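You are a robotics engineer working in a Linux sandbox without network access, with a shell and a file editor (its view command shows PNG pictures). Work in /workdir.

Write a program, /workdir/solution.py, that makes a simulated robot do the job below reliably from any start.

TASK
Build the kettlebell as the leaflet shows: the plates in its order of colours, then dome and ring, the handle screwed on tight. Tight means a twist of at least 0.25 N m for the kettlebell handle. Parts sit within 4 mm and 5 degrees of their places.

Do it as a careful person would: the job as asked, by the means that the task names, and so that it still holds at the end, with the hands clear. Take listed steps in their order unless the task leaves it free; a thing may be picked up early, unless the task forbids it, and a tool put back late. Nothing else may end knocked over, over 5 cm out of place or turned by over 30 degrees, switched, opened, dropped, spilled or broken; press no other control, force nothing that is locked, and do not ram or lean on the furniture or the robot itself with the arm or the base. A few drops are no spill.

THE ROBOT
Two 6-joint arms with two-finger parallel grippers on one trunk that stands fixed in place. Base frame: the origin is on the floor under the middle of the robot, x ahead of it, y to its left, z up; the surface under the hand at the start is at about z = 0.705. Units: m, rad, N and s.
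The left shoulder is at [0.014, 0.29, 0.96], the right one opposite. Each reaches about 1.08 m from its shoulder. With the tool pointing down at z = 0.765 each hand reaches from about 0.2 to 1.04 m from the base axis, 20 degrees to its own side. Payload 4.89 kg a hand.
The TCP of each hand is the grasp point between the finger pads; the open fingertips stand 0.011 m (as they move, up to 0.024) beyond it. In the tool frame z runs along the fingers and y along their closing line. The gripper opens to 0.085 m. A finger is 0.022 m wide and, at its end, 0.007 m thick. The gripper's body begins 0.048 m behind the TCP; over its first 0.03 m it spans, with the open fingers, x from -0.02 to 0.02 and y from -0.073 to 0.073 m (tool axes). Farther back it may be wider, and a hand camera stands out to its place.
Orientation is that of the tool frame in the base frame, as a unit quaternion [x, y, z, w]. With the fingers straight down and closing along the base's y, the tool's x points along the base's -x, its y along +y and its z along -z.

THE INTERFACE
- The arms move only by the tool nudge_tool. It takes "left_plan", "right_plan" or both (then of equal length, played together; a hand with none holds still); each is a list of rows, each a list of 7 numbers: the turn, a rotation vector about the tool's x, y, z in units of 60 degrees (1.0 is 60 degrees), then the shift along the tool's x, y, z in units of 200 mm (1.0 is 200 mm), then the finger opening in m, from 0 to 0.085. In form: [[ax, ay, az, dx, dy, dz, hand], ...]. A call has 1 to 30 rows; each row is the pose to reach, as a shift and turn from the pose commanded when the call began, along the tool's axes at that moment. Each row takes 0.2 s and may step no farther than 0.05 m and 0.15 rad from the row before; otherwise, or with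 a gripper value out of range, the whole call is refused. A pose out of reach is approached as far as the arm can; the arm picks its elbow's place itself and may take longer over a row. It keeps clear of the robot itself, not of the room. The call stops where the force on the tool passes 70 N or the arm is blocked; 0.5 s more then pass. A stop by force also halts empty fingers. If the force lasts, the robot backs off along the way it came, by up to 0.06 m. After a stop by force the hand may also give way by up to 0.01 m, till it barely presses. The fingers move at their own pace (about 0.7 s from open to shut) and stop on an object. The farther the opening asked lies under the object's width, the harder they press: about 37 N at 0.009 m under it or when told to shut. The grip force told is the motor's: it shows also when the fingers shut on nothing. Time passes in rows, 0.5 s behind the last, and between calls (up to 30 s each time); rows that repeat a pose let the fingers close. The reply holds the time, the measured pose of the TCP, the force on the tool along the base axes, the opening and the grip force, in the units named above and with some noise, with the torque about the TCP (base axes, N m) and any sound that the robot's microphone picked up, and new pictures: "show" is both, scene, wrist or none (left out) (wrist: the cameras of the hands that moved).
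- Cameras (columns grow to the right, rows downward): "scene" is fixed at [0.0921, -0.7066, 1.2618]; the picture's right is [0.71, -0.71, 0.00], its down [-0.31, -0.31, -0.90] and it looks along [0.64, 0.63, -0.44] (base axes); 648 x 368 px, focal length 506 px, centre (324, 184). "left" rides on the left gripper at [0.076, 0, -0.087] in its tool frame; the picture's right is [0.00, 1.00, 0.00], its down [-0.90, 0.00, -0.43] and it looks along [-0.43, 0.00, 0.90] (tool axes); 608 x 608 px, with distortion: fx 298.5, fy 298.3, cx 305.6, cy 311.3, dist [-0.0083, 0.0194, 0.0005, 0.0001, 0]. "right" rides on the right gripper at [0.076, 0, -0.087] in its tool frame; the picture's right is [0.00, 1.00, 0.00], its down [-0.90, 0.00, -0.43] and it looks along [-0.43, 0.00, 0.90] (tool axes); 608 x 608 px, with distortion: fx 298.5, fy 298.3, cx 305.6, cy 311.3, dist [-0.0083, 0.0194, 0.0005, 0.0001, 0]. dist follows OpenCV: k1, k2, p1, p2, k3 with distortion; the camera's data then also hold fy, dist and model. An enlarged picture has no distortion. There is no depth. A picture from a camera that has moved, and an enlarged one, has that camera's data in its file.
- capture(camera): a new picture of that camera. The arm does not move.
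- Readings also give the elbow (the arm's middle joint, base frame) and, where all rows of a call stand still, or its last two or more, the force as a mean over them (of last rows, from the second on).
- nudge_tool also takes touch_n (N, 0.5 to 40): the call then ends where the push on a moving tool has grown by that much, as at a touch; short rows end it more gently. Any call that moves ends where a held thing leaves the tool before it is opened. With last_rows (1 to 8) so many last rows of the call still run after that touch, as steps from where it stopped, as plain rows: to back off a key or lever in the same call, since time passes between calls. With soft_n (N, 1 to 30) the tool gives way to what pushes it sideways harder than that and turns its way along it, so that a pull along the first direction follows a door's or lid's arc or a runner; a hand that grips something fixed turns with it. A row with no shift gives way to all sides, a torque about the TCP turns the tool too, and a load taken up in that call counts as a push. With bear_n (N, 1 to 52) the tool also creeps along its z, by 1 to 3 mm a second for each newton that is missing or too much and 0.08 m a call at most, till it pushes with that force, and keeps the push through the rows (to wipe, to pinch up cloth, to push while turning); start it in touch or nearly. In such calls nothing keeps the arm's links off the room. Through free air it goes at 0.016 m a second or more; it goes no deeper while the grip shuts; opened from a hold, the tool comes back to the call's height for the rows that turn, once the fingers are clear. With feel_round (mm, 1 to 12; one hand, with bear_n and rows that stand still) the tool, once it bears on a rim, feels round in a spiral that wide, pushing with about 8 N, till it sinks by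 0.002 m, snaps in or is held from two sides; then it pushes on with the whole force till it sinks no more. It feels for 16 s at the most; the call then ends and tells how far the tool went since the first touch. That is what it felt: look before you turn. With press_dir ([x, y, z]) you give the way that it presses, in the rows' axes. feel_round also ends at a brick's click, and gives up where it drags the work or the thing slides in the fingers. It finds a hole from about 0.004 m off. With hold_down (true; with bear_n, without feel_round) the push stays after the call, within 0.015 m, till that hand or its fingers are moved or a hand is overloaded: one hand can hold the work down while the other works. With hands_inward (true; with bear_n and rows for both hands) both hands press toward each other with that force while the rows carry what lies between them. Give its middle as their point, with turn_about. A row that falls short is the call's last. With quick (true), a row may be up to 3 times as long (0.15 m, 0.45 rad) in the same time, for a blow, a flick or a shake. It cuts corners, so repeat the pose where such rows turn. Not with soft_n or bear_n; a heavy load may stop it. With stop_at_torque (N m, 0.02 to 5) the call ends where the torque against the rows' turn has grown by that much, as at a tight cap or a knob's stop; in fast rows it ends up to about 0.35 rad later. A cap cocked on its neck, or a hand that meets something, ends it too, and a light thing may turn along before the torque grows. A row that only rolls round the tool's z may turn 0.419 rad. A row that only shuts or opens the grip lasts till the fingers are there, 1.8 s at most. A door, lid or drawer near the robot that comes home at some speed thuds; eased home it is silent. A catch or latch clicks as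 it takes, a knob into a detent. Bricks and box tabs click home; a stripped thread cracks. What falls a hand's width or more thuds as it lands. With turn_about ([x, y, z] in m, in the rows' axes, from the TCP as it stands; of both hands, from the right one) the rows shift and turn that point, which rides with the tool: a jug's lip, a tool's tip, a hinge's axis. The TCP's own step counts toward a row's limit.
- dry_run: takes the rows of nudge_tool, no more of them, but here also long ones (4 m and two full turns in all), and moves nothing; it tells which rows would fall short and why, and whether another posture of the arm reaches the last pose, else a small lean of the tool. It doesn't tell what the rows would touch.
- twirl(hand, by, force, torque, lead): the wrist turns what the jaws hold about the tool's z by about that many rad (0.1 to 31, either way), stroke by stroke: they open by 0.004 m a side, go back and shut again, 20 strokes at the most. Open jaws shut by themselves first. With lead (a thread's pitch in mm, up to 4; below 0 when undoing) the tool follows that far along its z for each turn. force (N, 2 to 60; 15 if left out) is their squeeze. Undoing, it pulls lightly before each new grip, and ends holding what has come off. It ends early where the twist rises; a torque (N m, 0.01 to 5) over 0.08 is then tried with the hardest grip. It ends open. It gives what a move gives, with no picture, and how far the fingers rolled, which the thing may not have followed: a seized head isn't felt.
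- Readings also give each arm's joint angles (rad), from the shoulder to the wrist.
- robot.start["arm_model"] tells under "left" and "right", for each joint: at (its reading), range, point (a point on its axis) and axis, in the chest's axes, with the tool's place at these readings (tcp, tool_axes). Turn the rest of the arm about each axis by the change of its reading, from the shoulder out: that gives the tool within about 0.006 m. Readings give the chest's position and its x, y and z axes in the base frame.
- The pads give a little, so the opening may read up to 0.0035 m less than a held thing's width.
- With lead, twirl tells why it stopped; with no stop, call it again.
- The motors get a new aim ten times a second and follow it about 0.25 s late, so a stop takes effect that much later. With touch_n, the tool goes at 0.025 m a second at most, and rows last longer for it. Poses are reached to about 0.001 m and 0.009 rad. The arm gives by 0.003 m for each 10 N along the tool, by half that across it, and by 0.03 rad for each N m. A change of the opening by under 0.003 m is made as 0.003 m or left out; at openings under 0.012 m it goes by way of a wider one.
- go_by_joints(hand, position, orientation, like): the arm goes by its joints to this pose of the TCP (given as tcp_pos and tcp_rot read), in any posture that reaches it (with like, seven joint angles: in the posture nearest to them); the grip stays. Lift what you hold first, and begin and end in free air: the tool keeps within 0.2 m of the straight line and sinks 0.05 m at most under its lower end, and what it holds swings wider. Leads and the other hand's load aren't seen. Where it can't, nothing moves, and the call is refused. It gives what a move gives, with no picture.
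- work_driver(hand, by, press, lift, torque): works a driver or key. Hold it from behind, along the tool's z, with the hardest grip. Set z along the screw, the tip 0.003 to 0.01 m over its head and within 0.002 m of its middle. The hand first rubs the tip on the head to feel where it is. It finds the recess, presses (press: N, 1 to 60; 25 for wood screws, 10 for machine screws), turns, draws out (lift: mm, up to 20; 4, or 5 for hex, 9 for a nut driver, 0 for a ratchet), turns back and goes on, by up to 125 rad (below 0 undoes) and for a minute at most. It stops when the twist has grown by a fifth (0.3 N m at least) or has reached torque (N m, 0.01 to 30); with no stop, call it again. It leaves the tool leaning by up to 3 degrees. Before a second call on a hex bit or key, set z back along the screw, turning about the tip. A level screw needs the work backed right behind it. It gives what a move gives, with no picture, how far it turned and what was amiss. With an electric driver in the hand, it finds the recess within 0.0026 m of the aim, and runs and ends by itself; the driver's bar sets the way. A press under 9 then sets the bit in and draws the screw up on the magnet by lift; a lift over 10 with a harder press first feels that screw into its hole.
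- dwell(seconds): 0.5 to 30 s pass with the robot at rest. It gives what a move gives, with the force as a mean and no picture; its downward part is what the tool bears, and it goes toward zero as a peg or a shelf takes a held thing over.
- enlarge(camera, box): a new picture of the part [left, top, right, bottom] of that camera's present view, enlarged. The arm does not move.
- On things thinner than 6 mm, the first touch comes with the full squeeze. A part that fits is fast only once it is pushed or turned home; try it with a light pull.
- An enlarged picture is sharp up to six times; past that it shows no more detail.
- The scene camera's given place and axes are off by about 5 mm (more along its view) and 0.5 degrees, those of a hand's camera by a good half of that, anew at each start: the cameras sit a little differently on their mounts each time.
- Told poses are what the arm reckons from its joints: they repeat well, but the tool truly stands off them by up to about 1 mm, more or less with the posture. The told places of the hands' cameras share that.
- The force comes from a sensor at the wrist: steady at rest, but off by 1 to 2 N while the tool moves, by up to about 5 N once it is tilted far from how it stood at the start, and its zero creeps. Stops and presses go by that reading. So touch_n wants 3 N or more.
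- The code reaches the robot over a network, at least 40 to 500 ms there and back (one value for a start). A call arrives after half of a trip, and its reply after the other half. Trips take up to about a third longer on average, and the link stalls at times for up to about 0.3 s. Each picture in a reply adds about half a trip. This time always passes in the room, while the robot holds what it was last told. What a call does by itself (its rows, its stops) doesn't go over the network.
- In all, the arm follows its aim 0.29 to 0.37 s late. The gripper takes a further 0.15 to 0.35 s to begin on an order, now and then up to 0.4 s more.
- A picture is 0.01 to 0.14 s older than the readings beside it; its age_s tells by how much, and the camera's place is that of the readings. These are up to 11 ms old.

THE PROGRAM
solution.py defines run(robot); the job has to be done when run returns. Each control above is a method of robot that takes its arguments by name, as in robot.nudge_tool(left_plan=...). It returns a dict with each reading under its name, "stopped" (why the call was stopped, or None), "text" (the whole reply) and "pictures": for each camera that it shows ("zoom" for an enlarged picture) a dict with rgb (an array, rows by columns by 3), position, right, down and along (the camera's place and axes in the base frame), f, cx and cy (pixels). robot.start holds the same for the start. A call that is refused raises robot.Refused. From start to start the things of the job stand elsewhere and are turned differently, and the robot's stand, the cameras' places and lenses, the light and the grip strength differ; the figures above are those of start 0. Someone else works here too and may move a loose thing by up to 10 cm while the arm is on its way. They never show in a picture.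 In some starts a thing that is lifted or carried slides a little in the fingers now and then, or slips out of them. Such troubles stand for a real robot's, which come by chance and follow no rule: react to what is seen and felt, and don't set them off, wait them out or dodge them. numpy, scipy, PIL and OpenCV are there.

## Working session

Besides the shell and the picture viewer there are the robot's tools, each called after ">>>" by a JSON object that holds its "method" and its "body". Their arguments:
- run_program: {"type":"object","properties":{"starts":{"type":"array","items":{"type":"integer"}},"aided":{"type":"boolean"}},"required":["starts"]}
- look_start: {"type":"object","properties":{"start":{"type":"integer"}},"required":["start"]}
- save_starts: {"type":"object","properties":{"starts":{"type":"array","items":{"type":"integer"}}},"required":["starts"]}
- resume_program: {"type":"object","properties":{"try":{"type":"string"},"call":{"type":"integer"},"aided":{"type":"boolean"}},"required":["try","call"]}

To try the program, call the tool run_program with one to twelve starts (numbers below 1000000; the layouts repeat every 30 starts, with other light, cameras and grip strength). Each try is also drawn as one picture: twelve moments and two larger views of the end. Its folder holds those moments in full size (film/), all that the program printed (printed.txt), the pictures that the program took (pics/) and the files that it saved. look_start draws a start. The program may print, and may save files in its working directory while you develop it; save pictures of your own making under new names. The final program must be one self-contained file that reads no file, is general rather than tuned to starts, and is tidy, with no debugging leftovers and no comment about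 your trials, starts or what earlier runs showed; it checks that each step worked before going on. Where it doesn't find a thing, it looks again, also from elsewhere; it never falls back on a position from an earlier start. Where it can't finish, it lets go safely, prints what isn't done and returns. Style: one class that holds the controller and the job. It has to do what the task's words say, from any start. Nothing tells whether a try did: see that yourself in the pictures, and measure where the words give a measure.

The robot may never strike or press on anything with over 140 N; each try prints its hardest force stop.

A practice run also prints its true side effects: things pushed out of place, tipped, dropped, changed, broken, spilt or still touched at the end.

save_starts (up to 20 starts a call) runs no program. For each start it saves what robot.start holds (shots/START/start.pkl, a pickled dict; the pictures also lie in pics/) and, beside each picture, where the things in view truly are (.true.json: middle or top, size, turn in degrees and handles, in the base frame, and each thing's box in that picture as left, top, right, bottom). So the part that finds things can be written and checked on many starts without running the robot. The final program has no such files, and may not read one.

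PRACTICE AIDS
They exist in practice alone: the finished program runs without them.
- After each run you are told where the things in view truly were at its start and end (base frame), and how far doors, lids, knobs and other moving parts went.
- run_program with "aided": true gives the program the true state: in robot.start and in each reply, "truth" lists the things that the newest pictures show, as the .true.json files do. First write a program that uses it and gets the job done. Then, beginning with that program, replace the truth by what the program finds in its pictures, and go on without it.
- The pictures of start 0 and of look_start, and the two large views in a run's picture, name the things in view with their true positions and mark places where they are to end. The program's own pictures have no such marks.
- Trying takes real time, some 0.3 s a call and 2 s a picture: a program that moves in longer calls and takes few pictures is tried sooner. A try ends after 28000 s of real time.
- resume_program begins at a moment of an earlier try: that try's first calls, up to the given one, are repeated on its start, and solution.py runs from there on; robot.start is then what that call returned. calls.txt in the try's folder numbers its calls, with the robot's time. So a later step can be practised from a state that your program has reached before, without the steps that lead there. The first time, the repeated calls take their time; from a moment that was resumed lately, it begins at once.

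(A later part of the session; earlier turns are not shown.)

>>> {"method": "run_program", "body": {"starts": [19,20,21,28,133,268,341,476,512,659,724,895], "aided": false}}

```text
start 19: the program ran to its end; ended at 693 s after 308 calls; force stops 0; side effects: none; picture: runs/019_start19/film.png
truly, at the start (base frame, m): kettlebell foot middle [0.76, -0.098, 0.802], turned -70.0 degrees; weight plate middle [0.752, -0.258, 0.778], turned -90.0 degrees; weight plate middle [0.752, -0.297, 0.764], turned -90.0 degrees; weight plate middle [0.752, -0.336, 0.781], turned -90.0 degrees; weight plate middle [0.752, -0.375, 0.772], turned -90.0 degrees; weight plate middle [0.752, -0.414, 0.764], turned -90.0 degrees; weight plate middle [0.752, -0.453, 0.778], turned -90.0 degrees; weight plate middle [0.752, -0.492, 0.772], turned -90.0 degrees; kettlebell dome middle [0.714, 0.246, 0.724], turned -77.0 degrees; lock ring middle [0.718, 0.098, 0.715], turned -77.0 degrees; kettlebell handle middle [0.803, 0.149, 0.767], turned -77.0 degrees; handle tray middle [0.755, 0.179, 0.716], turned -77.0 degrees; plate tray middle [0.752, -0.375, 0.725], turned -90.0 degrees
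truly, at the end (base frame, m): kettlebell foot middle [0.73, -0.067, 0.802], turned -61.0 degrees; weight plate middle [0.731, -0.067, 0.799], turned -82.0 degrees; weight plate middle [0.73, -0.067, 0.831], turned -82.0 degrees; weight plate middle [0.731, -0.068, 0.783], turned -80.0 degrees; weight plate middle [0.73, -0.068, 0.815], turned -81.0 degrees; weight plate middle [0.73, -0.066, 0.735], turned -86.0 degrees; weight plate middle [0.729, -0.067, 0.767], turned -81.0 degrees; weight plate middle [0.73, -0.067, 0.751], turned -82.0 degrees; kettlebell dome middle [0.731, -0.066, 0.854], turned 14.0 degrees; lock ring middle [0.73, -0.067, 0.875], turned -37.0 degrees; kettlebell handle middle [0.73, -0.067, 0.94], turned 81.0 degrees; plate tray middle [0.752, -0.375, 0.725], turned -90.0 degrees
The leaflet shows: yellow, green, blue, red, blue, green, yellow
Trouble with finding the foot: the foot is not where it was seen.
The kettlebell is built; its handle took a twist of 0.53 N m.

start 20: the program ran to its end; ended at 676 s after 290 calls; force stops 0; side effects: none; picture: runs/019_start20/film.png
truly, at the start (base frame, m): kettlebell foot middle [0.801, 0.011, 0.802], turned -94.0 degrees; weight plate middle [0.802, -0.158, 0.778], turned -90.0 degrees; weight plate middle [0.802, -0.197, 0.764], turned -90.0 degrees; weight plate middle [0.802, -0.236, 0.781], turned -90.0 degrees; weight plate middle [0.802, -0.275, 0.772], turned -90.0 degrees; weight plate middle [0.802, -0.353, 0.778], turned -90.0 degrees; weight plate middle [0.802, -0.392, 0.772], turned -90.0 degrees; kettlebell dome middle [0.79, 0.363, 0.724], turned -87.0 degrees; lock ring middle [0.767, 0.217, 0.715], turned -87.0 degrees; kettlebell handle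 middle [0.861, 0.252, 0.767], turned -87.0 degrees
truly, at the end (base frame, m): kettlebell foot middle [0.784, 0.018, 0.802], turned -94.0 degrees; weight plate middle [0.785, 0.018, 0.799], turned -82.0 degrees; weight plate middle [0.784, 0.018, 0.831], turned -83.0 degrees; weight plate middle [0.784, 0.018, 0.783], turned -82.0 degrees; weight plate middle [0.784, 0.018, 0.815], turned -82.0 degrees; weight plate middle [0.784, 0.018, 0.735], turned -82.0 degrees; weight plate middle [0.783, 0.017, 0.767], turned -78.0 degrees; weight plate middle [0.785, 0.018, 0.751], turned -86.0 degrees; kettlebell dome middle [0.784, 0.019, 0.854], turned 14.0 degrees; lock ring middle [0.784, 0.018, 0.875], turned 26.0 degrees; kettlebell handle middle [0.784, 0.018, 0.94], turned 77.0 degrees; plate tray middle [0.802, -0.275, 0.725], turned -90.0 degrees
truly, parts that move: coffee mill drawer slides from 0 (shut) to 75 (open) mm: 0 at the start, 0 to 0 on the way, 0 at the end; coffee mill crank turns from 0 (shut) to 360 (open) degrees: 0 at the start, 0 to 0 on the way, 0 at the end
The leaflet shows: yellow, green, blue, red, blue, green, yellow
The kettlebell is built; its handle took a twist of 0.52 N m.

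start 21: the program ran to its end; ended at 758 s after 304 calls; force stops 0; side effects: none; picture: runs/019_start21/film.png
truly, at the start (base frame, m): kettlebell foot middle [0.803, -0.035, 0.802], turned -56.0 degrees; weight plate middle [0.802, -0.208, 0.778], turned -90.0 degrees; weight plate middle [0.802, -0.247, 0.764], turned -90.0 degrees; weight plate middle [0.802, -0.286, 0.781], turned -90.0 degrees; weight plate middle [0.802, -0.325, 0.772], turned -90.0 degrees; weight plate middle [0.802, -0.364, 0.764], turned -90.0 degrees; weight plate middle [0.802, -0.403, 0.778], turned -90.0 degrees; weight plate middle [0.802, -0.442, 0.772], turned -90.0 degrees; kettlebell dome middle [0.765, 0.342, 0.724], turned -77.0 degrees; lock ring middle [0.77, 0.194, 0.715], turned -77.0 degrees; kettlebell handle middle [0.855, 0.245, 0.767], turned -77.0 degrees; plate tray middle [0.802, -0.325, 0.725], turned -90.0 degrees; handle tray middle [0.807, 0.274, 0.716], turned -77.0 degrees
truly, at the end (base frame, m): kettlebell foot middle [0.767, -0.015, 0.802], turned -57.0 degrees; weight plate middle [0.768, -0.014, 0.799], turned -83.0 degrees; weight plate middle [0.767, -0.014, 0.831], turned -86.0 degrees; weight plate middle [0.767, -0.014, 0.783], turned -84.0 degrees; weight plate middle [0.768, -0.015, 0.815], turned -83.0 degrees; weight plate middle [0.766, -0.014, 0.735], turned -88.0 degrees; weight plate middle [0.767, -0.014, 0.767], turned -83.0 degrees; weight plate middle [0.768, -0.014, 0.751], turned -78.0 degrees; kettlebell dome middle [0.768, -0.015, 0.854], turned 13.0 degrees; lock ring middle [0.767, -0.014, 0.875], turned 22.0 degrees; kettlebell handle middle [0.767, -0.015, 0.94], turned 79.0 degrees; plate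 tray middle [0.802, -0.325, 0.725], turned -90.0 degrees
truly, parts that move: coffee mill drawer slides from 0 (shut) to 75 (open) mm: 0 at the start, 0 to 0 on the way, 0 at the end; coffee mill crank turns from 0 (shut) to 360 (open) degrees: 0 at the start, 0 to 0 on the way, 0 at the end
The leaflet shows: yellow, green, blue, red, blue, green, yellow
Trouble with setting on the handle: the left hand was stopped on its way.
The kettlebell is built; its handle took a twist of 0.52 N m.

start 28: the program ran to its end; ended at 671 s after 292 calls; force stops 0; side effects: none; picture: runs/019_start28/film.png
truly, at the start (base frame, m): kettlebell foot middle [0.795, -0.011, 0.802], turned -80.0 degrees; weight plate middle [0.802, -0.158, 0.778], turned -90.0 degrees; weight plate middle [0.802, -0.197, 0.764], turned -90.0 degrees; weight plate middle [0.802, -0.236, 0.781], turned -90.0 degrees; weight plate middle [0.802, -0.275, 0.772], turned -90.0 degrees; weight plate middle [0.802, -0.314, 0.764], turned -90.0 degrees; weight plate middle [0.802, -0.353, 0.778], turned -90.0 degrees; weight plate middle [0.802, -0.392, 0.772], turned -90.0 degrees; kettlebell dome middle [0.834, 0.344, 0.724], turned -116.0 degrees; lock ring middle [0.743, 0.227, 0.715], turned -116.0 degrees; kettlebell handle middle [0.842, 0.212, 0.767], turned -116.0 degrees; plate tray middle [0.802, -0.275, 0.725], turned -90.0 degrees; handle tray middle [0.823, 0.266, 0.716], turned -116.0 degrees
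truly, at the end (base frame, m): kettlebell foot middle [0.771, -0.004, 0.802], turned -81.0 degrees; weight plate middle [0.771, -0.004, 0.799], turned -81.0 degrees; weight plate middle [0.77, -0.003, 0.831], turned -83.0 degrees; weight plate middle [0.772, -0.004, 0.783], turned -84.0 degrees; weight plate middle [0.77, -0.003, 0.815], turned -88.0 degrees; weight plate middle [0.772, -0.004, 0.735], turned -90.0 degrees; weight plate middle [0.77, -0.003, 0.767], turned -82.0 degrees; weight plate middle [0.77, -0.004, 0.751], turned -84.0 degrees; kettlebell dome middle [0.771, -0.004, 0.854], turned 14.0 degrees; lock ring middle [0.771, -0.003, 0.875], turned -27.0 degrees; kettlebell handle middle [0.771, -0.004, 0.94], turned 80.0 degrees; plate tray middle [0.802, -0.275, 0.725], turned -90.0 degrees
truly, parts that move: coffee mill drawer slides from 0 (shut) to 75 (open) mm: 0 at the start, 0 to 0 on the way, 0 at the end; coffee mill crank turns from 0 (shut) to 360 (open) degrees: 0 at the start, 0 to 0 on the way, 0 at the end
The leaflet shows: yellow, green, blue, red, blue, green, yellow
The kettlebell is built; its handle took a twist of 0.51 N m.

start 133: the program ran to its end; ended at 725 s after 279 calls; force stops 0; side effects: none; picture: runs/019_start133/film.png
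truly, at the start (base frame, m): kettlebell foot middle [0.683, -0.002, 0.802], turned -102.0 degrees; weight plate middle [0.681, -0.159, 0.778], turned -84.0 degrees; weight plate middle [0.685, -0.198, 0.764], turned -84.0 degrees; weight plate middle [0.689, -0.237, 0.781], turned -84.0 degrees; weight plate middle [0.694, -0.276, 0.772], turned -84.0 degrees; weight plate middle [0.698, -0.315, 0.764], turned -84.0 degrees; weight plate middle [0.702, -0.353, 0.778], turned -84.0 degrees; weight plate middle [0.707, -0.392, 0.772], turned -84.0 degrees; kettlebell dome middle [0.635, 0.353, 0.724], turned -83.0 degrees; lock ring middle [0.622, 0.206, 0.715], turned -83.0 degrees; kettlebell handle middle [0.712, 0.247, 0.767], turned -83.0 degrees; plate tray middle [0.694, -0.276, 0.725], turned -84.0 degrees; handle tray middle [0.668, 0.282, 0.716], turned -83.0 degrees
truly, at the end (base frame, m): kettlebell foot middle [0.682, -0.002, 0.802], turned -103.0 degrees; weight plate middle [0.682, -0.001, 0.799], turned -84.0 degrees; weight plate middle [0.681, -0.002, 0.831], turned -84.0 degrees; weight plate middle [0.682, -0.002, 0.783], turned -81.0 degrees; weight plate middle [0.682, -0.003, 0.815], turned -73.0 degrees; weight plate middle [0.682, -0.001, 0.735], turned -88.0 degrees; weight plate middle [0.681, -0.002, 0.767], turned -81.0 degrees; weight plate middle [0.682, -0.001, 0.751], turned -85.0 degrees; kettlebell dome middle [0.683, -0.002, 0.854], turned 5.0 degrees; lock ring middle [0.681, -0.002, 0.875], turned 28.0 degrees; kettlebell handle middle [0.682, -0.002, 0.94], turned 78.0 degrees; plate tray middle [0.694, -0.276, 0.725], turned -84.0 degrees; handle tray middle [0.668, 0.282, 0.716], turned -83.0 degrees
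truly, parts that move: coffee mill drawer slides from 0 (shut) to 75 (open) mm: 0 at the start, 0 to 0 on the way, 0 at the end; coffee mill crank turns from 0 (shut) to 360 (open) degrees: 0 at the start, 0 to 0 on the way, 0 at the end
The leaflet shows: yellow, green, blue, red, blue, green, yellow
The kettlebell is built; its handle took a twist of 0.51 N m.

start 268: the program ran to its end; ended at 665 s after 294 calls; force stops 0; side effects: none; picture: runs/019_start268/film.png
truly, at the start (base frame, m): kettlebell foot middle [0.795, -0.011, 0.802], turned -80.0 degrees; weight plate middle [0.802, -0.158, 0.778], turned -90.0 degrees; weight plate middle [0.802, -0.197, 0.764], turned -90.0 degrees; weight plate middle [0.802, -0.236, 0.781], turned -90.0 degrees; weight plate middle [0.802, -0.275, 0.772], turned -90.0 degrees; weight plate middle [0.802, -0.314, 0.764], turned -90.0 degrees; weight plate middle [0.802, -0.353, 0.778], turned -90.0 degrees; weight plate middle [0.802, -0.392, 0.772], turned -90.0 degrees; kettlebell dome middle [0.834, 0.344, 0.724], turned -116.0 degrees; lock ring middle [0.743, 0.227, 0.715], turned -116.0 degrees; kettlebell handle middle [0.842, 0.212, 0.767], turned -116.0 degrees; plate tray middle [0.802, -0.275, 0.725], turned -90.0 degrees; handle tray middle [0.823, 0.266, 0.716], turned -116.0 degrees
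truly, at the end (base frame, m): kettlebell foot middle [0.775, 0.005, 0.802], turned -80.0 degrees; weight plate middle [0.774, 0.005, 0.799], turned -82.0 degrees; weight plate middle [0.775, 0.005, 0.831], turned -84.0 degrees; weight plate middle [0.775, 0.004, 0.783], turned -81.0 degrees; weight plate middle [0.775, 0.004, 0.815], turned -78.0 degrees; weight plate middle [0.774, 0.005, 0.735], turned -91.0 degrees; weight plate middle [0.774, 0.004, 0.767], turned -83.0 degrees; weight plate middle [0.775, 0.004, 0.751], turned -79.0 degrees; kettlebell dome middle [0.776, 0.006, 0.854], turned 13.0 degrees; lock ring middle [0.775, 0.006, 0.875], turned -30.0 degrees; kettlebell handle middle [0.775, 0.005, 0.94], turned 80.0 degrees; plate tray middle [0.802, -0.275, 0.725], turned -90.0 degrees
truly, parts that move: coffee mill drawer slides from 0 (shut) to 75 (open) mm: 0 at the start, 0 to 0 on the way, 0 at the end; coffee mill crank turns from 0 (shut) to 360 (open) degrees: 0 at the start, 0 to 0 on the way, 0 at the end
The leaflet shows: yellow, green, blue, red, blue, green, yellow
The kettlebell is built; its handle took a twist of 0.51 N m.

start 341: the program ran to its end; ended at 749 s after 284 calls; force stops 0; side effects: none; picture: runs/019_start341/film.png
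truly, at the start (base frame, m): kettlebell foot middle [0.736, 0.063, 0.802], turned -88.0 degrees; weight plate middle [0.766, -0.108, 0.778], turned -92.0 degrees; weight plate middle [0.764, -0.147, 0.764], turned -92.0 degrees; weight plate middle [0.763, -0.186, 0.781], turned -92.0 degrees; weight plate middle [0.762, -0.225, 0.772], turned -92.0 degrees; weight plate middle [0.76, -0.264, 0.764], turned -92.0 degrees; weight plate middle [0.759, -0.303, 0.778], turned -92.0 degrees; weight plate middle [0.758, -0.342, 0.772], turned -92.0 degrees; kettlebell dome middle [0.76, 0.388, 0.724], turned -101.0 degrees; lock ring middle [0.702, 0.252, 0.715], turned -101.0 degrees; kettlebell handle middle [0.801, 0.263, 0.767], turned -101.0 degrees; handle tray middle [0.77, 0.31, 0.716], turned -101.0 degrees; plate tray middle [0.762, -0.225, 0.725], turned -92.0 degrees
truly, at the end (base frame, m): kettlebell foot middle [0.736, 0.063, 0.802], turned -89.0 degrees; weight plate middle [0.737, 0.063, 0.799], turned -81.0 degrees; weight plate middle [0.735, 0.063, 0.831], turned -79.0 degrees; weight plate middle [0.736, 0.063, 0.783], turned -83.0 degrees; weight plate middle [0.735, 0.063, 0.815], turned -78.0 degrees; weight plate middle [0.735, 0.063, 0.735], turned -78.0 degrees; weight plate middle [0.735, 0.063, 0.767], turned -81.0 degrees; weight plate middle [0.736, 0.063, 0.751], turned -79.0 degrees; kettlebell dome middle [0.735, 0.064, 0.854], turned 8.0 degrees; lock ring middle [0.735, 0.063, 0.875], turned -23.0 degrees; kettlebell handle middle [0.736, 0.063, 0.94], turned 77.0 degrees; plate tray middle [0.762, -0.226, 0.725], turned -92.0 degrees
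truly, parts that move: coffee mill drawer slides from 0 (shut) to 75 (open) mm: 0 at the start, 0 to 0 on the way, 0 at the end; coffee mill crank turns from 0 (shut) to 360 (open) degrees: 0 at the start, 0 to 0 on the way, 0 at the end
The leaflet shows: yellow, green, blue, red, blue, green, yellow
The kettlebell is built; its handle took a twist of 0.53 N m.

start 476: the program ran to its end; ended at 644 s after 287 calls; force stops 0; side effects: none; picture: runs/019_start476/film.png
truly, at the start (base frame, m): kettlebell foot middle [0.712, -0.034, 0.802], turned -78.0 degrees; weight plate middle [0.702, -0.208, 0.778], turned -90.0 degrees; weight plate middle [0.702, -0.247, 0.764], turned -90.0 degrees; weight plate middle [0.702, -0.286, 0.781], turned -90.0 degrees; weight plate middle [0.702, -0.325, 0.772], turned -90.0 degrees; weight plate middle [0.702, -0.364, 0.764], turned -90.0 degrees; weight plate middle [0.702, -0.403, 0.778], turned -90.0 degrees; weight plate middle [0.702, -0.442, 0.772], turned -90.0 degrees; kettlebell dome middle [0.67, 0.339, 0.724], turned -68.0 degrees; lock ring middle [0.697, 0.194, 0.715], turned -68.0 degrees; kettlebell handle middle [0.774, 0.258, 0.767], turned -68.0 degrees; plate tray middle [0.702, -0.325, 0.725], turned -90.0 degrees; handle tray middle [0.721, 0.279, 0.716], turned -68.0 degrees
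truly, at the end (base frame, m): kettlebell foot middle [0.712, -0.034, 0.802], turned -78.0 degrees; weight plate middle [0.713, -0.033, 0.799], turned -82.0 degrees; weight plate middle [0.713, -0.034, 0.831], turned -89.0 degrees; weight plate middle [0.713, -0.034, 0.783], turned -82.0 degrees; weight plate middle [0.712, -0.034, 0.815], turned -86.0 degrees; weight plate middle [0.711, -0.034, 0.735], turned -88.0 degrees; weight plate middle [0.711, -0.035, 0.767], turned -80.0 degrees; weight plate middle [0.711, -0.035, 0.751], turned -88.0 degrees; kettlebell dome middle [0.713, -0.033, 0.854], turned 21.0 degrees; lock ring middle [0.712, -0.033, 0.875], turned 21.0 degrees; kettlebell handle middle [0.712, -0.034, 0.94], turned 78.0 degrees; plate tray middle [0.702, -0.325, 0.725], turned -90.0 degrees; handle tray middle [0.721, 0.279, 0.716], turned -68.0 degrees
truly, parts that move: coffee mill drawer slides from 0 (shut) to 75 (open) mm: 0 at the start, 0 to 0 on the way, 0 at the end; coffee mill crank turns from 0 (shut) to 360 (open) degrees: 0 at the start, 0 to 0 on the way, 0 at the end
The leaflet shows: yellow, green, blue, red, blue, green, yellow
The kettlebell is built; its handle took a twist of 0.58 N m.

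start 512: the program ran to its end; ended at 519 s after 265 calls; force stops 0; side effects: none; picture: runs/019_start512/film.png
truly, at the start (base frame, m): kettlebell foot middle [0.685, 0.124, 0.802], turned -101.0 degrees; weight plate middle [0.702, -0.058, 0.778], turned -90.0 degrees; weight plate middle [0.702, -0.097, 0.764], turned -90.0 degrees; weight plate middle [0.702, -0.136, 0.781], turned -90.0 degrees; weight plate middle [0.702, -0.175, 0.772], turned -90.0 degrees; weight plate middle [0.702, -0.214, 0.764], turned -90.0 degrees; weight plate middle [0.702, -0.253, 0.778], turned -90.0 degrees; weight plate middle [0.702, -0.292, 0.772], turned -90.0 degrees; kettlebell dome middle [0.705, 0.492, 0.724], turned -90.0 degrees; lock ring middle [0.675, 0.347, 0.715], turned -90.0 degrees; kettlebell handle middle [0.77, 0.377, 0.767], turned -90.0 degrees; plate tray middle [0.702, -0.175, 0.725], turned -90.0 degrees; handle tray middle [0.73, 0.417, 0.716], turned -90.0 degrees
truly, at the end (base frame, m): kettlebell foot middle [0.629, 0.107, 0.802], turned -103.0 degrees; weight plate middle [0.63, 0.107, 0.799], turned -82.0 degrees; weight plate middle [0.629, 0.107, 0.831], turned -83.0 degrees; weight plate middle [0.629, 0.108, 0.783], turned -89.0 degrees; weight plate middle [0.628, 0.107, 0.815], turned -90.0 degrees; weight plate middle [0.629, 0.107, 0.735], turned -86.0 degrees; weight plate middle [0.629, 0.108, 0.767], turned -84.0 degrees; weight plate middle [0.628, 0.108, 0.751], turned -84.0 degrees; kettlebell dome middle [0.63, 0.106, 0.854], turned 15.0 degrees; lock ring middle [0.675, 0.347, 0.715], turned -90.0 degrees; kettlebell handle middle [0.77, 0.377, 0.767], turned -90.0 degrees; kettlebell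 leaflet middle [1.039, 0.422, 0.838], turned -82.0 degrees; plate tray middle [0.702, -0.175, 0.725], turned -90.0 degrees; handle tray middle [0.73, 0.417, 0.716], turned -90.0 degrees
truly, parts that move: coffee mill crank turns from 0 (shut) to 360 (open) degrees: 0 at the start, 0 to 0 on the way, 0 at the end; coffee mill drawer slides from 0 (shut) to 75 (open) mm: 0 at the start, 0 to 0 on the way, 0 at the end
The leaflet shows: yellow, green, blue, red, blue, green, yellow
Trouble with finding the foot: the foot is not where it was seen.
Trouble with plate 1 (yellow): the held plate is not seen over the rod.
Trouble with plate 1 (yellow): the held plate is not seen over the rod.
Trouble with plate 1 (yellow): the held plate is not seen over the rod.
Trouble with plate 1 (yellow): the held plate is not seen over the rod.
Trouble with the ring: the left hand fell short.
Trouble with the ring: the left hand fell short.
Trouble with the ring: the left hand fell short.
Trouble with the ring: the left hand fell short.
Trouble with the ring: the left hand fell short.
Trouble with the ring: the left hand fell short.
Not done: the ring and all the steps after it.
The hands could not be drawn back fully: the left hand fell short.

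start 659: the program ran to its end; ended at 690 s after 294 calls; force stops 0; side effects: none; picture: runs/019_start659/film.png
truly, at the start (base frame, m): kettlebell foot middle [0.793, -0.077, 0.802], turned -77.0 degrees; weight plate middle [0.802, -0.208, 0.778], turned -90.0 degrees; weight plate middle [0.802, -0.247, 0.764], turned -90.0 degrees; weight plate middle [0.802, -0.286, 0.781], turned -90.0 degrees; weight plate middle [0.802, -0.325, 0.772], turned -90.0 degrees; weight plate middle [0.802, -0.364, 0.764], turned -90.0 degrees; weight plate middle [0.802, -0.403, 0.778], turned -90.0 degrees; weight plate middle [0.802, -0.442, 0.772], turned -90.0 degrees; kettlebell dome middle [0.83, 0.363, 0.724], turned -113.0 degrees; lock ring middle [0.746, 0.242, 0.715], turned -113.0 degrees; kettlebell handle middle [0.845, 0.232, 0.767], turned -113.0 degrees; handle tray middle [0.824, 0.284, 0.716], turned -113.0 degrees
truly, at the end (base frame, m): kettlebell foot middle [0.744, -0.046, 0.802], turned -78.0 degrees; weight plate middle [0.745, -0.045, 0.799], turned -82.0 degrees; weight plate middle [0.743, -0.046, 0.831], turned -86.0 degrees; weight plate middle [0.745, -0.046, 0.783], turned -81.0 degrees; weight plate middle [0.744, -0.045, 0.815], turned -85.0 degrees; weight plate middle [0.743, -0.046, 0.735], turned -89.0 degrees; weight plate middle [0.744, -0.046, 0.767], turned -82.0 degrees; weight plate middle [0.744, -0.046, 0.751], turned -84.0 degrees; kettlebell dome middle [0.744, -0.045, 0.854], turned 6.0 degrees; lock ring middle [0.744, -0.046, 0.875], turned -24.0 degrees; kettlebell handle middle [0.744, -0.046, 0.94], turned 78.0 degrees; plate tray middle [0.802, -0.325, 0.725], turned -90.0 degrees
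truly, parts that move: coffee mill drawer slides from 0 (shut) to 75 (open) mm: 0 at the start, 0 to 0 on the way, 0 at the end; coffee mill crank turns from 0 (shut) to 360 (open) degrees: 0 at the start, 0 to 0 on the way, 0 at the end
The leaflet shows: yellow, green, blue, red, blue, green, yellow
The kettlebell is built; its handle took a twist of 0.52 N m.

start 724: the program ran to its end; ended at 639 s after 295 calls; force stops 0; side effects: none; picture: runs/019_start724/film.png
truly, at the start (base frame, m): kettlebell foot middle [0.728, -0.025, 0.802], turned -95.0 degrees; weight plate middle [0.754, -0.207, 0.778], turned -89.0 degrees; weight plate middle [0.755, -0.246, 0.764], turned -89.0 degrees; weight plate middle [0.755, -0.285, 0.781], turned -89.0 degrees; weight plate middle [0.756, -0.324, 0.772], turned -89.0 degrees; weight plate middle [0.756, -0.363, 0.764], turned -89.0 degrees; weight plate middle [0.757, -0.402, 0.778], turned -89.0 degrees; weight plate middle [0.757, -0.441, 0.772], turned -89.0 degrees; kettlebell dome middle [0.75, 0.327, 0.724], turned -93.0 degrees; lock ring middle [0.713, 0.183, 0.715], turned -93.0 degrees; kettlebell handle middle [0.809, 0.209, 0.767], turned -93.0 degrees; plate tray middle [0.756, -0.324, 0.725], turned -89.0 degrees; handle tray middle [0.771, 0.251, 0.716], turned -93.0 degrees
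truly, at the end (base frame, m): kettlebell foot middle [0.728, -0.025, 0.802], turned -96.0 degrees; weight plate middle [0.729, -0.025, 0.799], turned -81.0 degrees; weight plate middle [0.727, -0.025, 0.831], turned -85.0 degrees; weight plate middle [0.729, -0.025, 0.783], turned -82.0 degrees; weight plate middle [0.728, -0.025, 0.815], turned -84.0 degrees; weight plate middle [0.727, -0.025, 0.735], turned -85.0 degrees; weight plate middle [0.727, -0.024, 0.767], turned -82.0 degrees; weight plate middle [0.728, -0.025, 0.751], turned -85.0 degrees; kettlebell dome middle [0.728, -0.024, 0.854], turned 7.0 degrees; lock ring middle [0.727, -0.024, 0.875], turned -24.0 degrees; kettlebell handle middle [0.728, -0.025, 0.94], turned 80.0 degrees; plate tray middle [0.756, -0.324, 0.725], turned -89.0 degrees
truly, parts that move: coffee mill drawer slides from 0 (shut) to 75 (open) mm: 0 at the start, 0 to 0 on the way, 0 at the end; coffee mill crank turns from 0 (shut) to 360 (open) degrees: 0 at the start, 0 to 0 on the way, 0 at the end
The leaflet shows: yellow, green, blue, red, blue, green, yellow
The kettlebell is built; its handle took a twist of 0.52 N m.

start 895: the program ran to its end; ended at 802 s after 319 calls; force stops 0; side effects: none; picture: runs/019_start895/film.png
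truly, at the start (base frame, m): kettlebell foot middle [0.856, 0.006, 0.802], turned -117.0 degrees; weight plate middle [0.852, -0.158, 0.778], turned -90.0 degrees; weight plate middle [0.852, -0.197, 0.764], turned -90.0 degrees; weight plate middle [0.852, -0.236, 0.781], turned -90.0 degrees; weight plate middle [0.852, -0.275, 0.772], turned -90.0 degrees; weight plate middle [0.852, -0.314, 0.764], turned -90.0 degrees; weight plate middle [0.852, -0.353, 0.778], turned -90.0 degrees; weight plate middle [0.852, -0.392, 0.772], turned -90.0 degrees; kettlebell dome middle [0.879, 0.348, 0.724], turned -103.0 degrees; lock ring middle [0.817, 0.214, 0.715], turned -103.0 degrees; kettlebell handle middle [0.916, 0.221, 0.767], turned -103.0 degrees; handle tray middle [0.886, 0.269, 0.716], turned -103.0 degrees; plate tray middle [0.852, -0.275, 0.725], turned -90.0 degrees
truly, at the end (base frame, m): kettlebell foot middle [0.798, 0.037, 0.802], turned -118.0 degrees; weight plate middle [0.799, 0.038, 0.799], turned -83.0 degrees; weight plate middle [0.798, 0.038, 0.831], turned -84.0 degrees; weight plate middle [0.798, 0.039, 0.783], turned -82.0 degrees; weight plate middle [0.798, 0.039, 0.815], turned -84.0 degrees; weight plate middle [0.799, 0.037, 0.735], turned -84.0 degrees; weight plate middle [0.798, 0.037, 0.767], turned -80.0 degrees; weight plate middle [0.799, 0.037, 0.751], turned -81.0 degrees; kettlebell dome middle [0.797, 0.038, 0.854], turned 6.0 degrees; lock ring middle [0.798, 0.038, 0.875], turned 160.0 degrees; kettlebell handle middle [0.798, 0.037, 0.94], turned 80.0 degrees
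truly, parts that move: coffee mill drawer slides from 0 (shut) to 75 (open) mm: 0 at the start, 0 to 0 on the way, 0 at the end
The leaflet shows: yellow, green, blue, red, blue, green, yellow
Trouble with the ring: the left hand was stopped on its way.
Trouble with the ring: the left hand was stopped on its way.
The kettlebell is built; its handle took a twist of 0.56 N m.
```

```bash
cd /workdir && L=runs/019_start512/log.txt; grep -n '====' $L | cut -c1-200; awk '/==== set_up/{f=1} f{print} /==== add_plate\(.green/{exit}' $L | cut -c1-230 | grep -v 'fit plates_seen\|search \(yellow\|green\|blue\|red\) \[(0.[0-9]*, \[0.7\|fit spot' | head -150
```

```text
9:==== set_up() after call 5; rod None mounts [0. 0. 0. 0. 0. 0.] [0. 0. 0. 0. 0. 0.]
62:==== set_up() after call 15; rod [0.6869 0.1244 0.    ] mounts [0. 0. 0. 0. 0. 0.] [0. 0. 0. 0. 0. 0.]
163:==== add_plate('yellow',) after call 38; rod [0.6293 0.1048 0.    ] mounts [-3.7 -2.  -2.8  2.3 -0.8  1.4] [ 1.6 -0.4  1.1  2.4  1.  -0.2]
184:==== add_plate('yellow',) after call 51; rod [0.6292 0.1049 0.    ] mounts [-3.7 -2.  -2.8  2.3 -0.8  1.4] [ 1.6 -0.4  1.1  2.4  1.  -0.2]
200:==== add_plate('yellow',) after call 58; rod [0.6292 0.105  0.    ] mounts [-3.7 -2.  -2.8  2.3 -0.8  1.4] [ 1.6 -0.4  1.1  2.4  1.  -0.2]
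212:==== add_plate('yellow',) after call 63; rod [0.6294 0.1048 0.    ] mounts [-3.7 -2.  -2.8  2.3 -0.8  1.4] [ 1.6 -0.4  1.1  2.4  1.  -0.2]
228:==== add_plate('yellow',) after call 70; rod [0.6294 0.1048 0.    ] mounts [-3.7 -2.  -2.8  2.3 -0.8  1.4] [ 1.6 -0.4  1.1  2.4  1.  -0.2]
256:==== add_plate('green',) after call 85; rod [0.6294 0.1049 0.    ] mounts [-3.7 -2.  -2.8  2.3 -0.8  1.4] [ 1.6 -0.4  1.1  2.4  1.  -0.2]
288:==== add_plate('blue',) after call 105; rod [0.629  0.1046 0.    ] mounts [-3.7 -2.  -2.8  2.3 -0.8  1.4] [ 1.6 -0.4  1.1  2.4  1.  -0.2]
328:==== add_plate('red',) after call 129; rod [0.6288 0.1046 0.    ] mounts [-3.7 -2.  -2.8  2.3 -0.8  1.4] [ 1.6 -0.4  1.1  2.4  1.  -0.2]
360:==== add_plate('blue',) after call 149; rod [0.6288 0.1046 0.    ] mounts [-3.7 -2.  -2.8  2.3 -0.8  1.4] [ 1.6 -0.4  1.1  2.4  1.  -0.2]
392:==== add_plate('green',) after call 169; rod [0.6288 0.1046 0.    ] mounts [-3.7 -2.  -2.8  2.3 -0.8  1.4] [ 1.6 -0.4  1.1  2.4  1.  -0.2]
424:==== add_plate('yellow',) after call 189; rod [0.6288 0.1046 0.    ] mounts [-3.7 -2.  -2.8  2.3 -0.8  1.4] [ 1.6 -0.4  1.1  2.4  1.  -0.2]
456:==== add_cap('dome',) after call 209; rod [0.6289 0.1046 0.    ] mounts [-3.7 -2.  -2.8  2.3 -0.8  1.4] [ 1.6 -0.4  1.1  2.4  1.  -0.2]
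505:==== add_cap('ring',) after call 229; rod [0.6289 0.1046 0.    ] mounts [-3.7 -2.  -2.8  2.3 -0.8  1.4] [ 1.6 -0.4  1.1  2.4  1.  -0.2]
530:==== add_cap('ring',) after call 237; rod [0.6289 0.1046 0.    ] mounts [-3.7 -2.  -2.8  2.3 -0.8  1.4] [ 1.6 -0.4  1.1  2.4  1.  -0.2]
558:==== add_cap('ring',) after call 247; rod [0.6289 0.1046 0.    ] mounts [-3.7 -2.  -2.8  2.3 -0.8  1.4] [ 1.6 -0.4  1.1  2.4  1.  -0.2]
583:==== add_cap('ring',) after call 255; rod [0.6289 0.1046 0.    ] mounts [-3.7 -2.  -2.8  2.3 -0.8  1.4] [ 1.6 -0.4  1.1  2.4  1.  -0.2]
==== set_up() after call 5; rod None mounts [0. 0. 0. 0. 0. 0.] [0. 0. 0. 0. 0. 0.]
#6 [13] r travel<survey<survey_rack<set_up p [ 0.5477 -0.2694  1.1099] F [-0.3 -0.6 -0.5] M [ 0.08 -0.12  0.06] op 0.0853 q6 0.044 
#7 capture right survey<survey_rack<set_up 
     search green [(1.0, [0.7, -0.294]), (0.94, [0.696, -0.294])]
     search blue [(1.0, [0.7, -0.25]), (0.99, [0.696, -0.25])]
     search red [(0.8, [0.696, -0.134]), (0.79, [0.7, -0.134])]
#8 [20] l travel<survey<find_stack<set_up p [0.6733 0.1007 1.1526] F [ 0.3 -1.  -0.2] M [0.16 0.05 0.03] op 0.0853 q6 0.304 
#9 capture left survey<find_stack<set_up 
     search dark [(0.99, [0.684, 0.122]), (0.43, [0.676, -0.154])]
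#10 [23] l travel<survey<survey_parts<set_up p [0.6748 0.3003 1.1541] F [-0.1 -1.7 -0.2] M [ 0.22 -0.02  0.05] op 0.0853 q6 -0.028 
#11 capture left survey<survey_parts<set_up 
     search dark [(0.98, [0.708, 0.492]), (0.6, [0.796, 0.356])]
     search orange [(0.74, [0.996, 0.104]), (0.73, [0.796, 0.22])]
     search dark [(0.7, [0.776, 0.376]), (0.55, [0.776, 0.396])]
#12 [32] r travel<park_right<set_up p [ 0.5002 -0.2997  1.0002] F [-1.1 -1.5 -0.5] M [ 0.07 -0.21  0.29] op 0.0853 q6 -0.01 
#13 [36] l travel<set_up p [0.6623 0.0523 0.9539] F [ 0.3 -1.2  0.5] M [0.15 0.03 0.03] op 0.0853 q6 -1.541 
#14 enlarge left set_up 
     search dark [(0.14, [0.6709, 0.1164])]
  !! Trouble with finding the foot: the foot is not where it was seen.
#15 [38] l back_off p [0.6631 0.0528 1.0301] F [ 0.1 -1.4  0. ] M [0.18 0.02 0.02] op 0.0853 q6 -1.543 
==== set_up() after call 15; rod [0.6869 0.1244 0.    ] mounts [0. 0. 0. 0. 0. 0.] [0. 0. 0. 0. 0. 0.]
#16 [41] r travel<survey<survey_rack<set_up p [ 0.5475 -0.2705  1.1094] F [-0.5 -0.4 -0.1] M [ 0.05 -0.1   0.06] op 0.0853 q6 0.038 
#17 capture right survey<survey_rack<set_up 
     search green [(1.0, [0.7, -0.294]), (0.94, [0.696, -0.29])]
     search blue [(1.0, [0.7, -0.25]), (0.99, [0.696, -0.25])]
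     search red [(0.78, [0.696, -0.134]), (0.76, [0.7, -0.134])]
#18 [50] l travel<survey<find_stack<set_up p [0.6741 0.1009 1.1541] F [ 1.1 -1.2 -0.1] M [0.19 0.15 0.02] op 0.0853 q6 0.297 
#19 capture left survey<find_stack<set_up 
     search dark [(1.0, [0.632, 0.106]), (0.44, [0.676, -0.154])]
#20 [52] l travel<survey<survey_parts<set_up p [0.6731 0.3002 1.1541] F [ 0.3 -0.6 -0.2] M [0.1  0.04 0.  ] op 0.0853 q6 -0.023 
#21 capture left survey<survey_parts<set_up 
     search dark [(0.98, [0.708, 0.492]), (0.6, [0.796, 0.356])]
     search orange [(0.76, [0.796, 0.22]), (0.71, [0.996, 0.104])]
     search dark [(0.75, [0.776, 0.376]), (0.53, [0.776, 0.396])]
#22 [61] r travel<park_right<set_up p [ 0.5007 -0.2997  1.0003] F [-1.2 -1.6 -0.4] M [ 0.06 -0.22  0.28] op 0.0853 q6 -0.012 
#23 [66] l travel<set_up p [0.6079 0.0351 0.9541] F [ 0.2 -1.5  1.1] M [0.22 0.02 0.02] op 0.0853 q6 -1.489 
#24 enlarge left set_up 
     search dark [(1.0, [0.6285, 0.0991])]
#25 [72] l travel<set_up p [0.6591 0.1781 0.9534] F [ 0.9 -1.   0.1] M [0.12 0.12 0.  ] op 0.0853 q6 1.381 
#26 enlarge left set_up 
     search dark [(1.0, [0.6245, 0.1111])]
#27 [75] l travel<set_up p [0.6222 0.1243 0.9469] F [ 2.1 -1.7 -0.6] M [ 0.17  0.22 -0.12] op 0.0853 q6 2.274 
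#28 enlarge left set_up 
     search dark [(1.0, [0.6245, 0.1031])]
#29 [77] l travel<set_up p [0.6324 0.1667 1.0322] F [ 1.5 -1.  -0.2] M [ 0.11  0.18 -0.04] op 0.0853 q6 1.707 
#30 enlarge left set_up 
     search dark [(1.0, [0.6245, 0.1071])]
     search dark [(0.91, [0.6315, 0.0991])]
     fit calibrate dark [0.6313 0.0997 0.7016] q=1.00
     search pale [(0.52, [0.6325, 0.1011])]
     fit calibrate pale [0.6321 0.1006 0.7037] q=1.00
     search dark [(0.91, [0.6275, 0.1091])]
     fit calibrate dark [0.6269 0.1093 0.7016] q=1.00
     search pale [(0.64, [0.6265, 0.1091])]
     fit calibrate pale [0.627  0.1093 0.704 ] q=1.00
     search dark [(1.0, [0.6245, 0.1051])]
     fit calibrate dark [0.6243 0.105  0.7008] q=1.00
     search pale [(0.82, [0.6255, 0.1051])]
     fit calibrate pale [0.625  0.1048 0.7036] q=1.00
     search dark [(1.0, [0.6255, 0.1081])]
     fit calibrate dark [0.6254 0.1081 0.7011] q=1.00
     search pale [(0.98, [0.6255, 0.1081])]
     fit calibrate pale [0.6258 0.108  0.7051] q=1.00
#31 [81] r travel<set_up p [0.3621 0.0574 0.9252] F [-0.7 -0.6  0.5] M [ 0.06 -0.08  0.1 ] op 0.0853 q6 0.628 
#32 enlarge right set_up 
#33 [85] r travel<set_up p [0.5041 0.0903 0.8618] F [-0.8 -0.3  0. ] M [ 0.04 -0.13  0.08] op 0.0853 q6 -0.965 
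#34 enlarge right set_up 
#35 [89] r travel<set_up p [0.5023 0.1042 0.8176] F [-1.2 -1.3 -0.2] M [ 0.07 -0.18  0.25] op 0.0853 q6 0.459 
#36 enlarge right set_up 
     search dark [(0.83, [0.6263, 0.1068])]
     fit calibrate dark [0.6241 0.1057 0.7082] q=0.53
     search dark [(0.85, [0.6253, 0.1058])]
     fit calibrate dark [0.6249 0.106  0.7059] q=0.51
     search dark [(0.84, [0.6283, 0.1068])]
     fit calibrate dark [0.6267 0.1062 0.7065] q=0.50
#37 [93] r travel<survey<survey_rack<set_up p [ 0.546  -0.2693  1.1111] F [-0.3 -0.3  0.1] M [ 0.03 -0.05  0.08] op 0.0853 q6 0.038 
#38 capture right survey<survey_rack<set_up 
     search green [(1.0, [0.7, -0.294]), (0.89, [0.696, -0.294])]
==== add_plate('yellow',) after call 38; rod [0.6293 0.1048 0.    ] mounts [-3.7 -2.  -2.8  2.3 -0.8  1.4] [ 1.6 -0.4  1.1  2.4  1.  -0.2]
#39 [101] r travel<take_plate<add_plate p [ 0.5537 -0.2021  0.9002] F [-0.8 -1.7 -0.7] M [ 0.08 -0.23  0.33] op 0.0252 q6 0.052 
#40 [107] r ease<take_plate<add_plate p [ 0.5774 -0.202   0.7857] F [-0.9 -1.8  0. ] M [ 0.04 -0.14  0.32] op 0.0252 q6 0.052 
#41 enlarge right take_plate<add_plate 
     fit take_plate yellow [0.0021 0.0129] q=0.91
#42 [111] r take_plate<add_plate p [ 0.6484 -0.2148  0.7735] F [-2.  -1.4 -0.5] M [ 0.04 -0.26  0.26] op 0.0252 q6 0.037 
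#43 [112] r set_fingers<grasp<take_plate<add_plate p [ 0.6492 -0.2151  0.7736] F [-0.6 -1.7 -0.5] M [ 0.02 -0.24  0.32] op 0.0158 q6 0.03 
#44 [114] r take_plate<add_plate p [ 0.648  -0.2157  0.8234] F [-0.7 -1.5 -3.9] M [ 0.06 -0.03  0.26] op 0.0158 q6 0.037 
#45 [116] r take_plate<add_plate p [ 0.6484 -0.2148  0.9602] F [-1.  -1.6 -4.1] M [ 0.06 -0.07  0.3 ] op 0.0158 q6 0.033 
#46 [119] r add_plate p [ 0.5739 -0.2143  0.9502] F [-0.8 -1.3 -3.6] M [0.03 0.02 0.26] op 0.0158 q6 -1.573 
#47 [121] l travel<view_rod<watch_rod<add_plate p [0.6286 0.1642 1.0321] F [ 1.6 -0.7 -0.1] M [ 0.09  0.22 -0.03] op 0.0853 q6 1.707 
#48 enlarge left view_rod<watch_rod<add_plate 
     fit top_seen dark [0.629  0.1047] q=1.00
     search pale [(1.0, [0.6293, 0.1048])]
     fit tip_seen pale [0.6292 0.1049] q=1.00
#49 [124] r centre_plate<add_plate p [0.5731 0.1043 0.9216] F [-0.8 -1.6 -3.3] M [0.02 0.07 0.29] op 0.0158 q6 -1.576 
#50 enlarge left centre_plate<add_plate 
     search yellow [(0.34, [0.6142, 0.1529]), (0.32, [0.6562, 0.1019])]
     fit centre_plate yellow [0.615  0.1528 0.9179] q=0.12
  !! Trouble with plate 1 (yellow): the held plate is not seen over the rod.
#51 [125] r back_off p [0.573  0.1042 0.9503] F [-1.2 -1.7 -4.2] M [ 0.01 -0.04  0.29] op 0.0158 q6 -1.574 
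==== add_plate('yellow',) after call 51; rod [0.6292 0.1049 0.    ] mounts [-3.7 -2.  -2.8  2.3 -0.8  1.4] [ 1.6 -0.4  1.1  2.4  1.  -0.2]
#52 [127] r add_plate p [ 0.5737 -0.0455  0.9492] F [-1.2 -1.7 -4.2] M [ 0.   -0.05  0.29] op 0.0158 q6 -1.569 
#53 enlarge left view_rod<watch_rod<add_plate 
     fit top_seen dark [0.629  0.1048] q=1.00
     search pale [(0.99, [0.6292, 0.1049])]
     fit tip_seen pale [0.6292 0.105 ] q=1.00
#54 [129] r centre_plate<add_plate p [0.5738 0.1053 0.923 ] F [-1.2 -1.5 -3.8] M [0.03 0.   0.3 ] op 0.0158 q6 -1.571 
#55 enlarge left centre_plate<add_plate 
     search yellow [(0.3, [0.6262, 0.099]), (0.3, [0.6202, 0.156])]
     fit centre_plate yellow [0.6271 0.1032 0.9272] q=0.80
#56 [130] r centre_plate<add_plate p [0.5755 0.1068 0.9221] F [-1.2 -1.5 -3.9] M [ 0.   -0.02  0.28] op 0.0158 q6 -1.571 
#57 enlarge left centre_plate<add_plate 
     search yellow [(0.31, [0.6202, 0.15]), (0.29, [0.6562, 0.111])]
     fit centre_plate yellow [0.6178 0.1514 0.9186] q=0.13
  !! Trouble with plate 1 (yellow): the held plate is not seen over the rod.
#58 [131] r back_off p [0.5759 0.1072 0.9508] F [-1.  -1.3 -4.4] M [ 0.02 -0.08  0.24] op 0.0158 q6 -1.571 
==== add_plate('yellow',) after call 58; rod [0.6292 0.105  0.    ] mounts [-3.7 -2.  -2.8  2.3 -0.8  1.4] [ 1.6 -0.4  1.1  2.4  1.  -0.2]
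#59 [133] r add_plate p [ 0.5726 -0.0454  0.9501] F [-1.  -1.3 -3.9] M [ 0.03 -0.03  0.26] op 0.0158 q6 -1.571 
#60 enlarge left view_rod<watch_rod<add_plate 
     fit top_seen dark [0.6292 0.1046] q=1.00
     search pale [(0.97, [0.6292, 0.105])]
     fit tip_seen pale [0.6294 0.1048] q=1.00
#61 [135] r centre_plate<add_plate p [0.5738 0.1055 0.9217] F [-1.  -1.4 -3.9] M [ 0.05 -0.02  0.25] op 0.0158 q6 -1.571 
#62 enlarge left centre_plate<add_plate 
     search yellow [(0.34, [0.6144, 0.1468]), (0.29, [0.6174, 0.0598])]
     fit centre_plate yellow [0.6146 0.1497 0.9152] q=0.18
  !! Trouble with plate 1 (yellow): the held plate is not seen over the rod.
#63 [136] r back_off p [0.5735 0.1051 0.9508] F [-1.3 -1.7 -4. ] M [ 0.05 -0.06  0.3 ] op 0.0158 q6 -1.571 
==== add_plate('yellow',) after call 63; rod [0.6294 0.1048 0.    ] mounts [-3.7 -2.  -2.8  2.3 -0.8  1.4] [ 1.6 -0.4  1.1  2.4  1.  -0.2]
#64 [138] r add_plate p [ 0.5736 -0.0452  0.9486] F [-1.1 -1.2 -4.2] M [ 0.02 -0.03  0.24] op 0.0158 q6 -1.573 
#65 enlarge left view_rod<watch_rod<add_plate 
     fit top_seen dark [0.6292 0.1046] q=1.00
     search pale [(0.99, [0.6294, 0.1048])]
     fit tip_seen pale [0.6294 0.1048] q=1.00
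#66 [140] r centre_plate<add_plate p [0.5742 0.1051 0.9226] F [-1.1 -1.5 -3.6] M [0.03 0.03 0.29] op 0.0158 q6 -1.567 
#67 enlarge left centre_plate<add_plate 
     search yellow [(0.28, [0.6264, 0.0988]), (0.28, [0.6114, 0.1618])]
     fit centre_plate yellow [0.6276 0.1029 0.9265] q=0.84
#68 [142] r centre_plate<add_plate p [0.5761 0.1064 0.9233] F [-1.2 -1.6 -3.9] M [ 0.02 -0.03  0.29] op 0.0158 q6 -1.567 
#69 enlarge left centre_plate<add_plate 
     search yellow [(0.34, [0.6144, 0.1468]), (0.32, [0.6564, 0.1048])]
     fit centre_plate yellow [0.6144 0.1493 0.9152] q=0.19
  !! Trouble with plate 1 (yellow): the held plate is not seen over the rod.
#70 [143] r back_off p [0.5762 0.1062 0.9495] F [-1.2 -1.6 -4.5] M [ 0.03 -0.11  0.28] op 0.0158 q6 -1.567 
==== add_plate('yellow',) after call 70; rod [0.6294 0.1048 0.    ] mounts [-3.7 -2.  -2.8  2.3 -0.8  1.4] [ 1.6 -0.4  1.1  2.4  1.  -0.2]
#71 [145] r add_plate p [ 0.5733 -0.0445  0.9495] F [-1.2 -1.4 -4. ] M [ 0.06 -0.02  0.29] op 0.0158 q6 -1.574 
#72 enlarge left view_rod<watch_rod<add_plate 
     fit top_seen dark [0.6292 0.1048] q=1.00
     search pale [(0.99, [0.6294, 0.1048])]
     fit tip_seen pale [0.6294 0.1049] q=1.00
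#73 [147] r centre_plate<add_plate p [0.5742 0.105  0.9227] F [-1.2 -1.5 -3.7] M [0.02 0.   0.29] op 0.0158 q6 -1.571 
```

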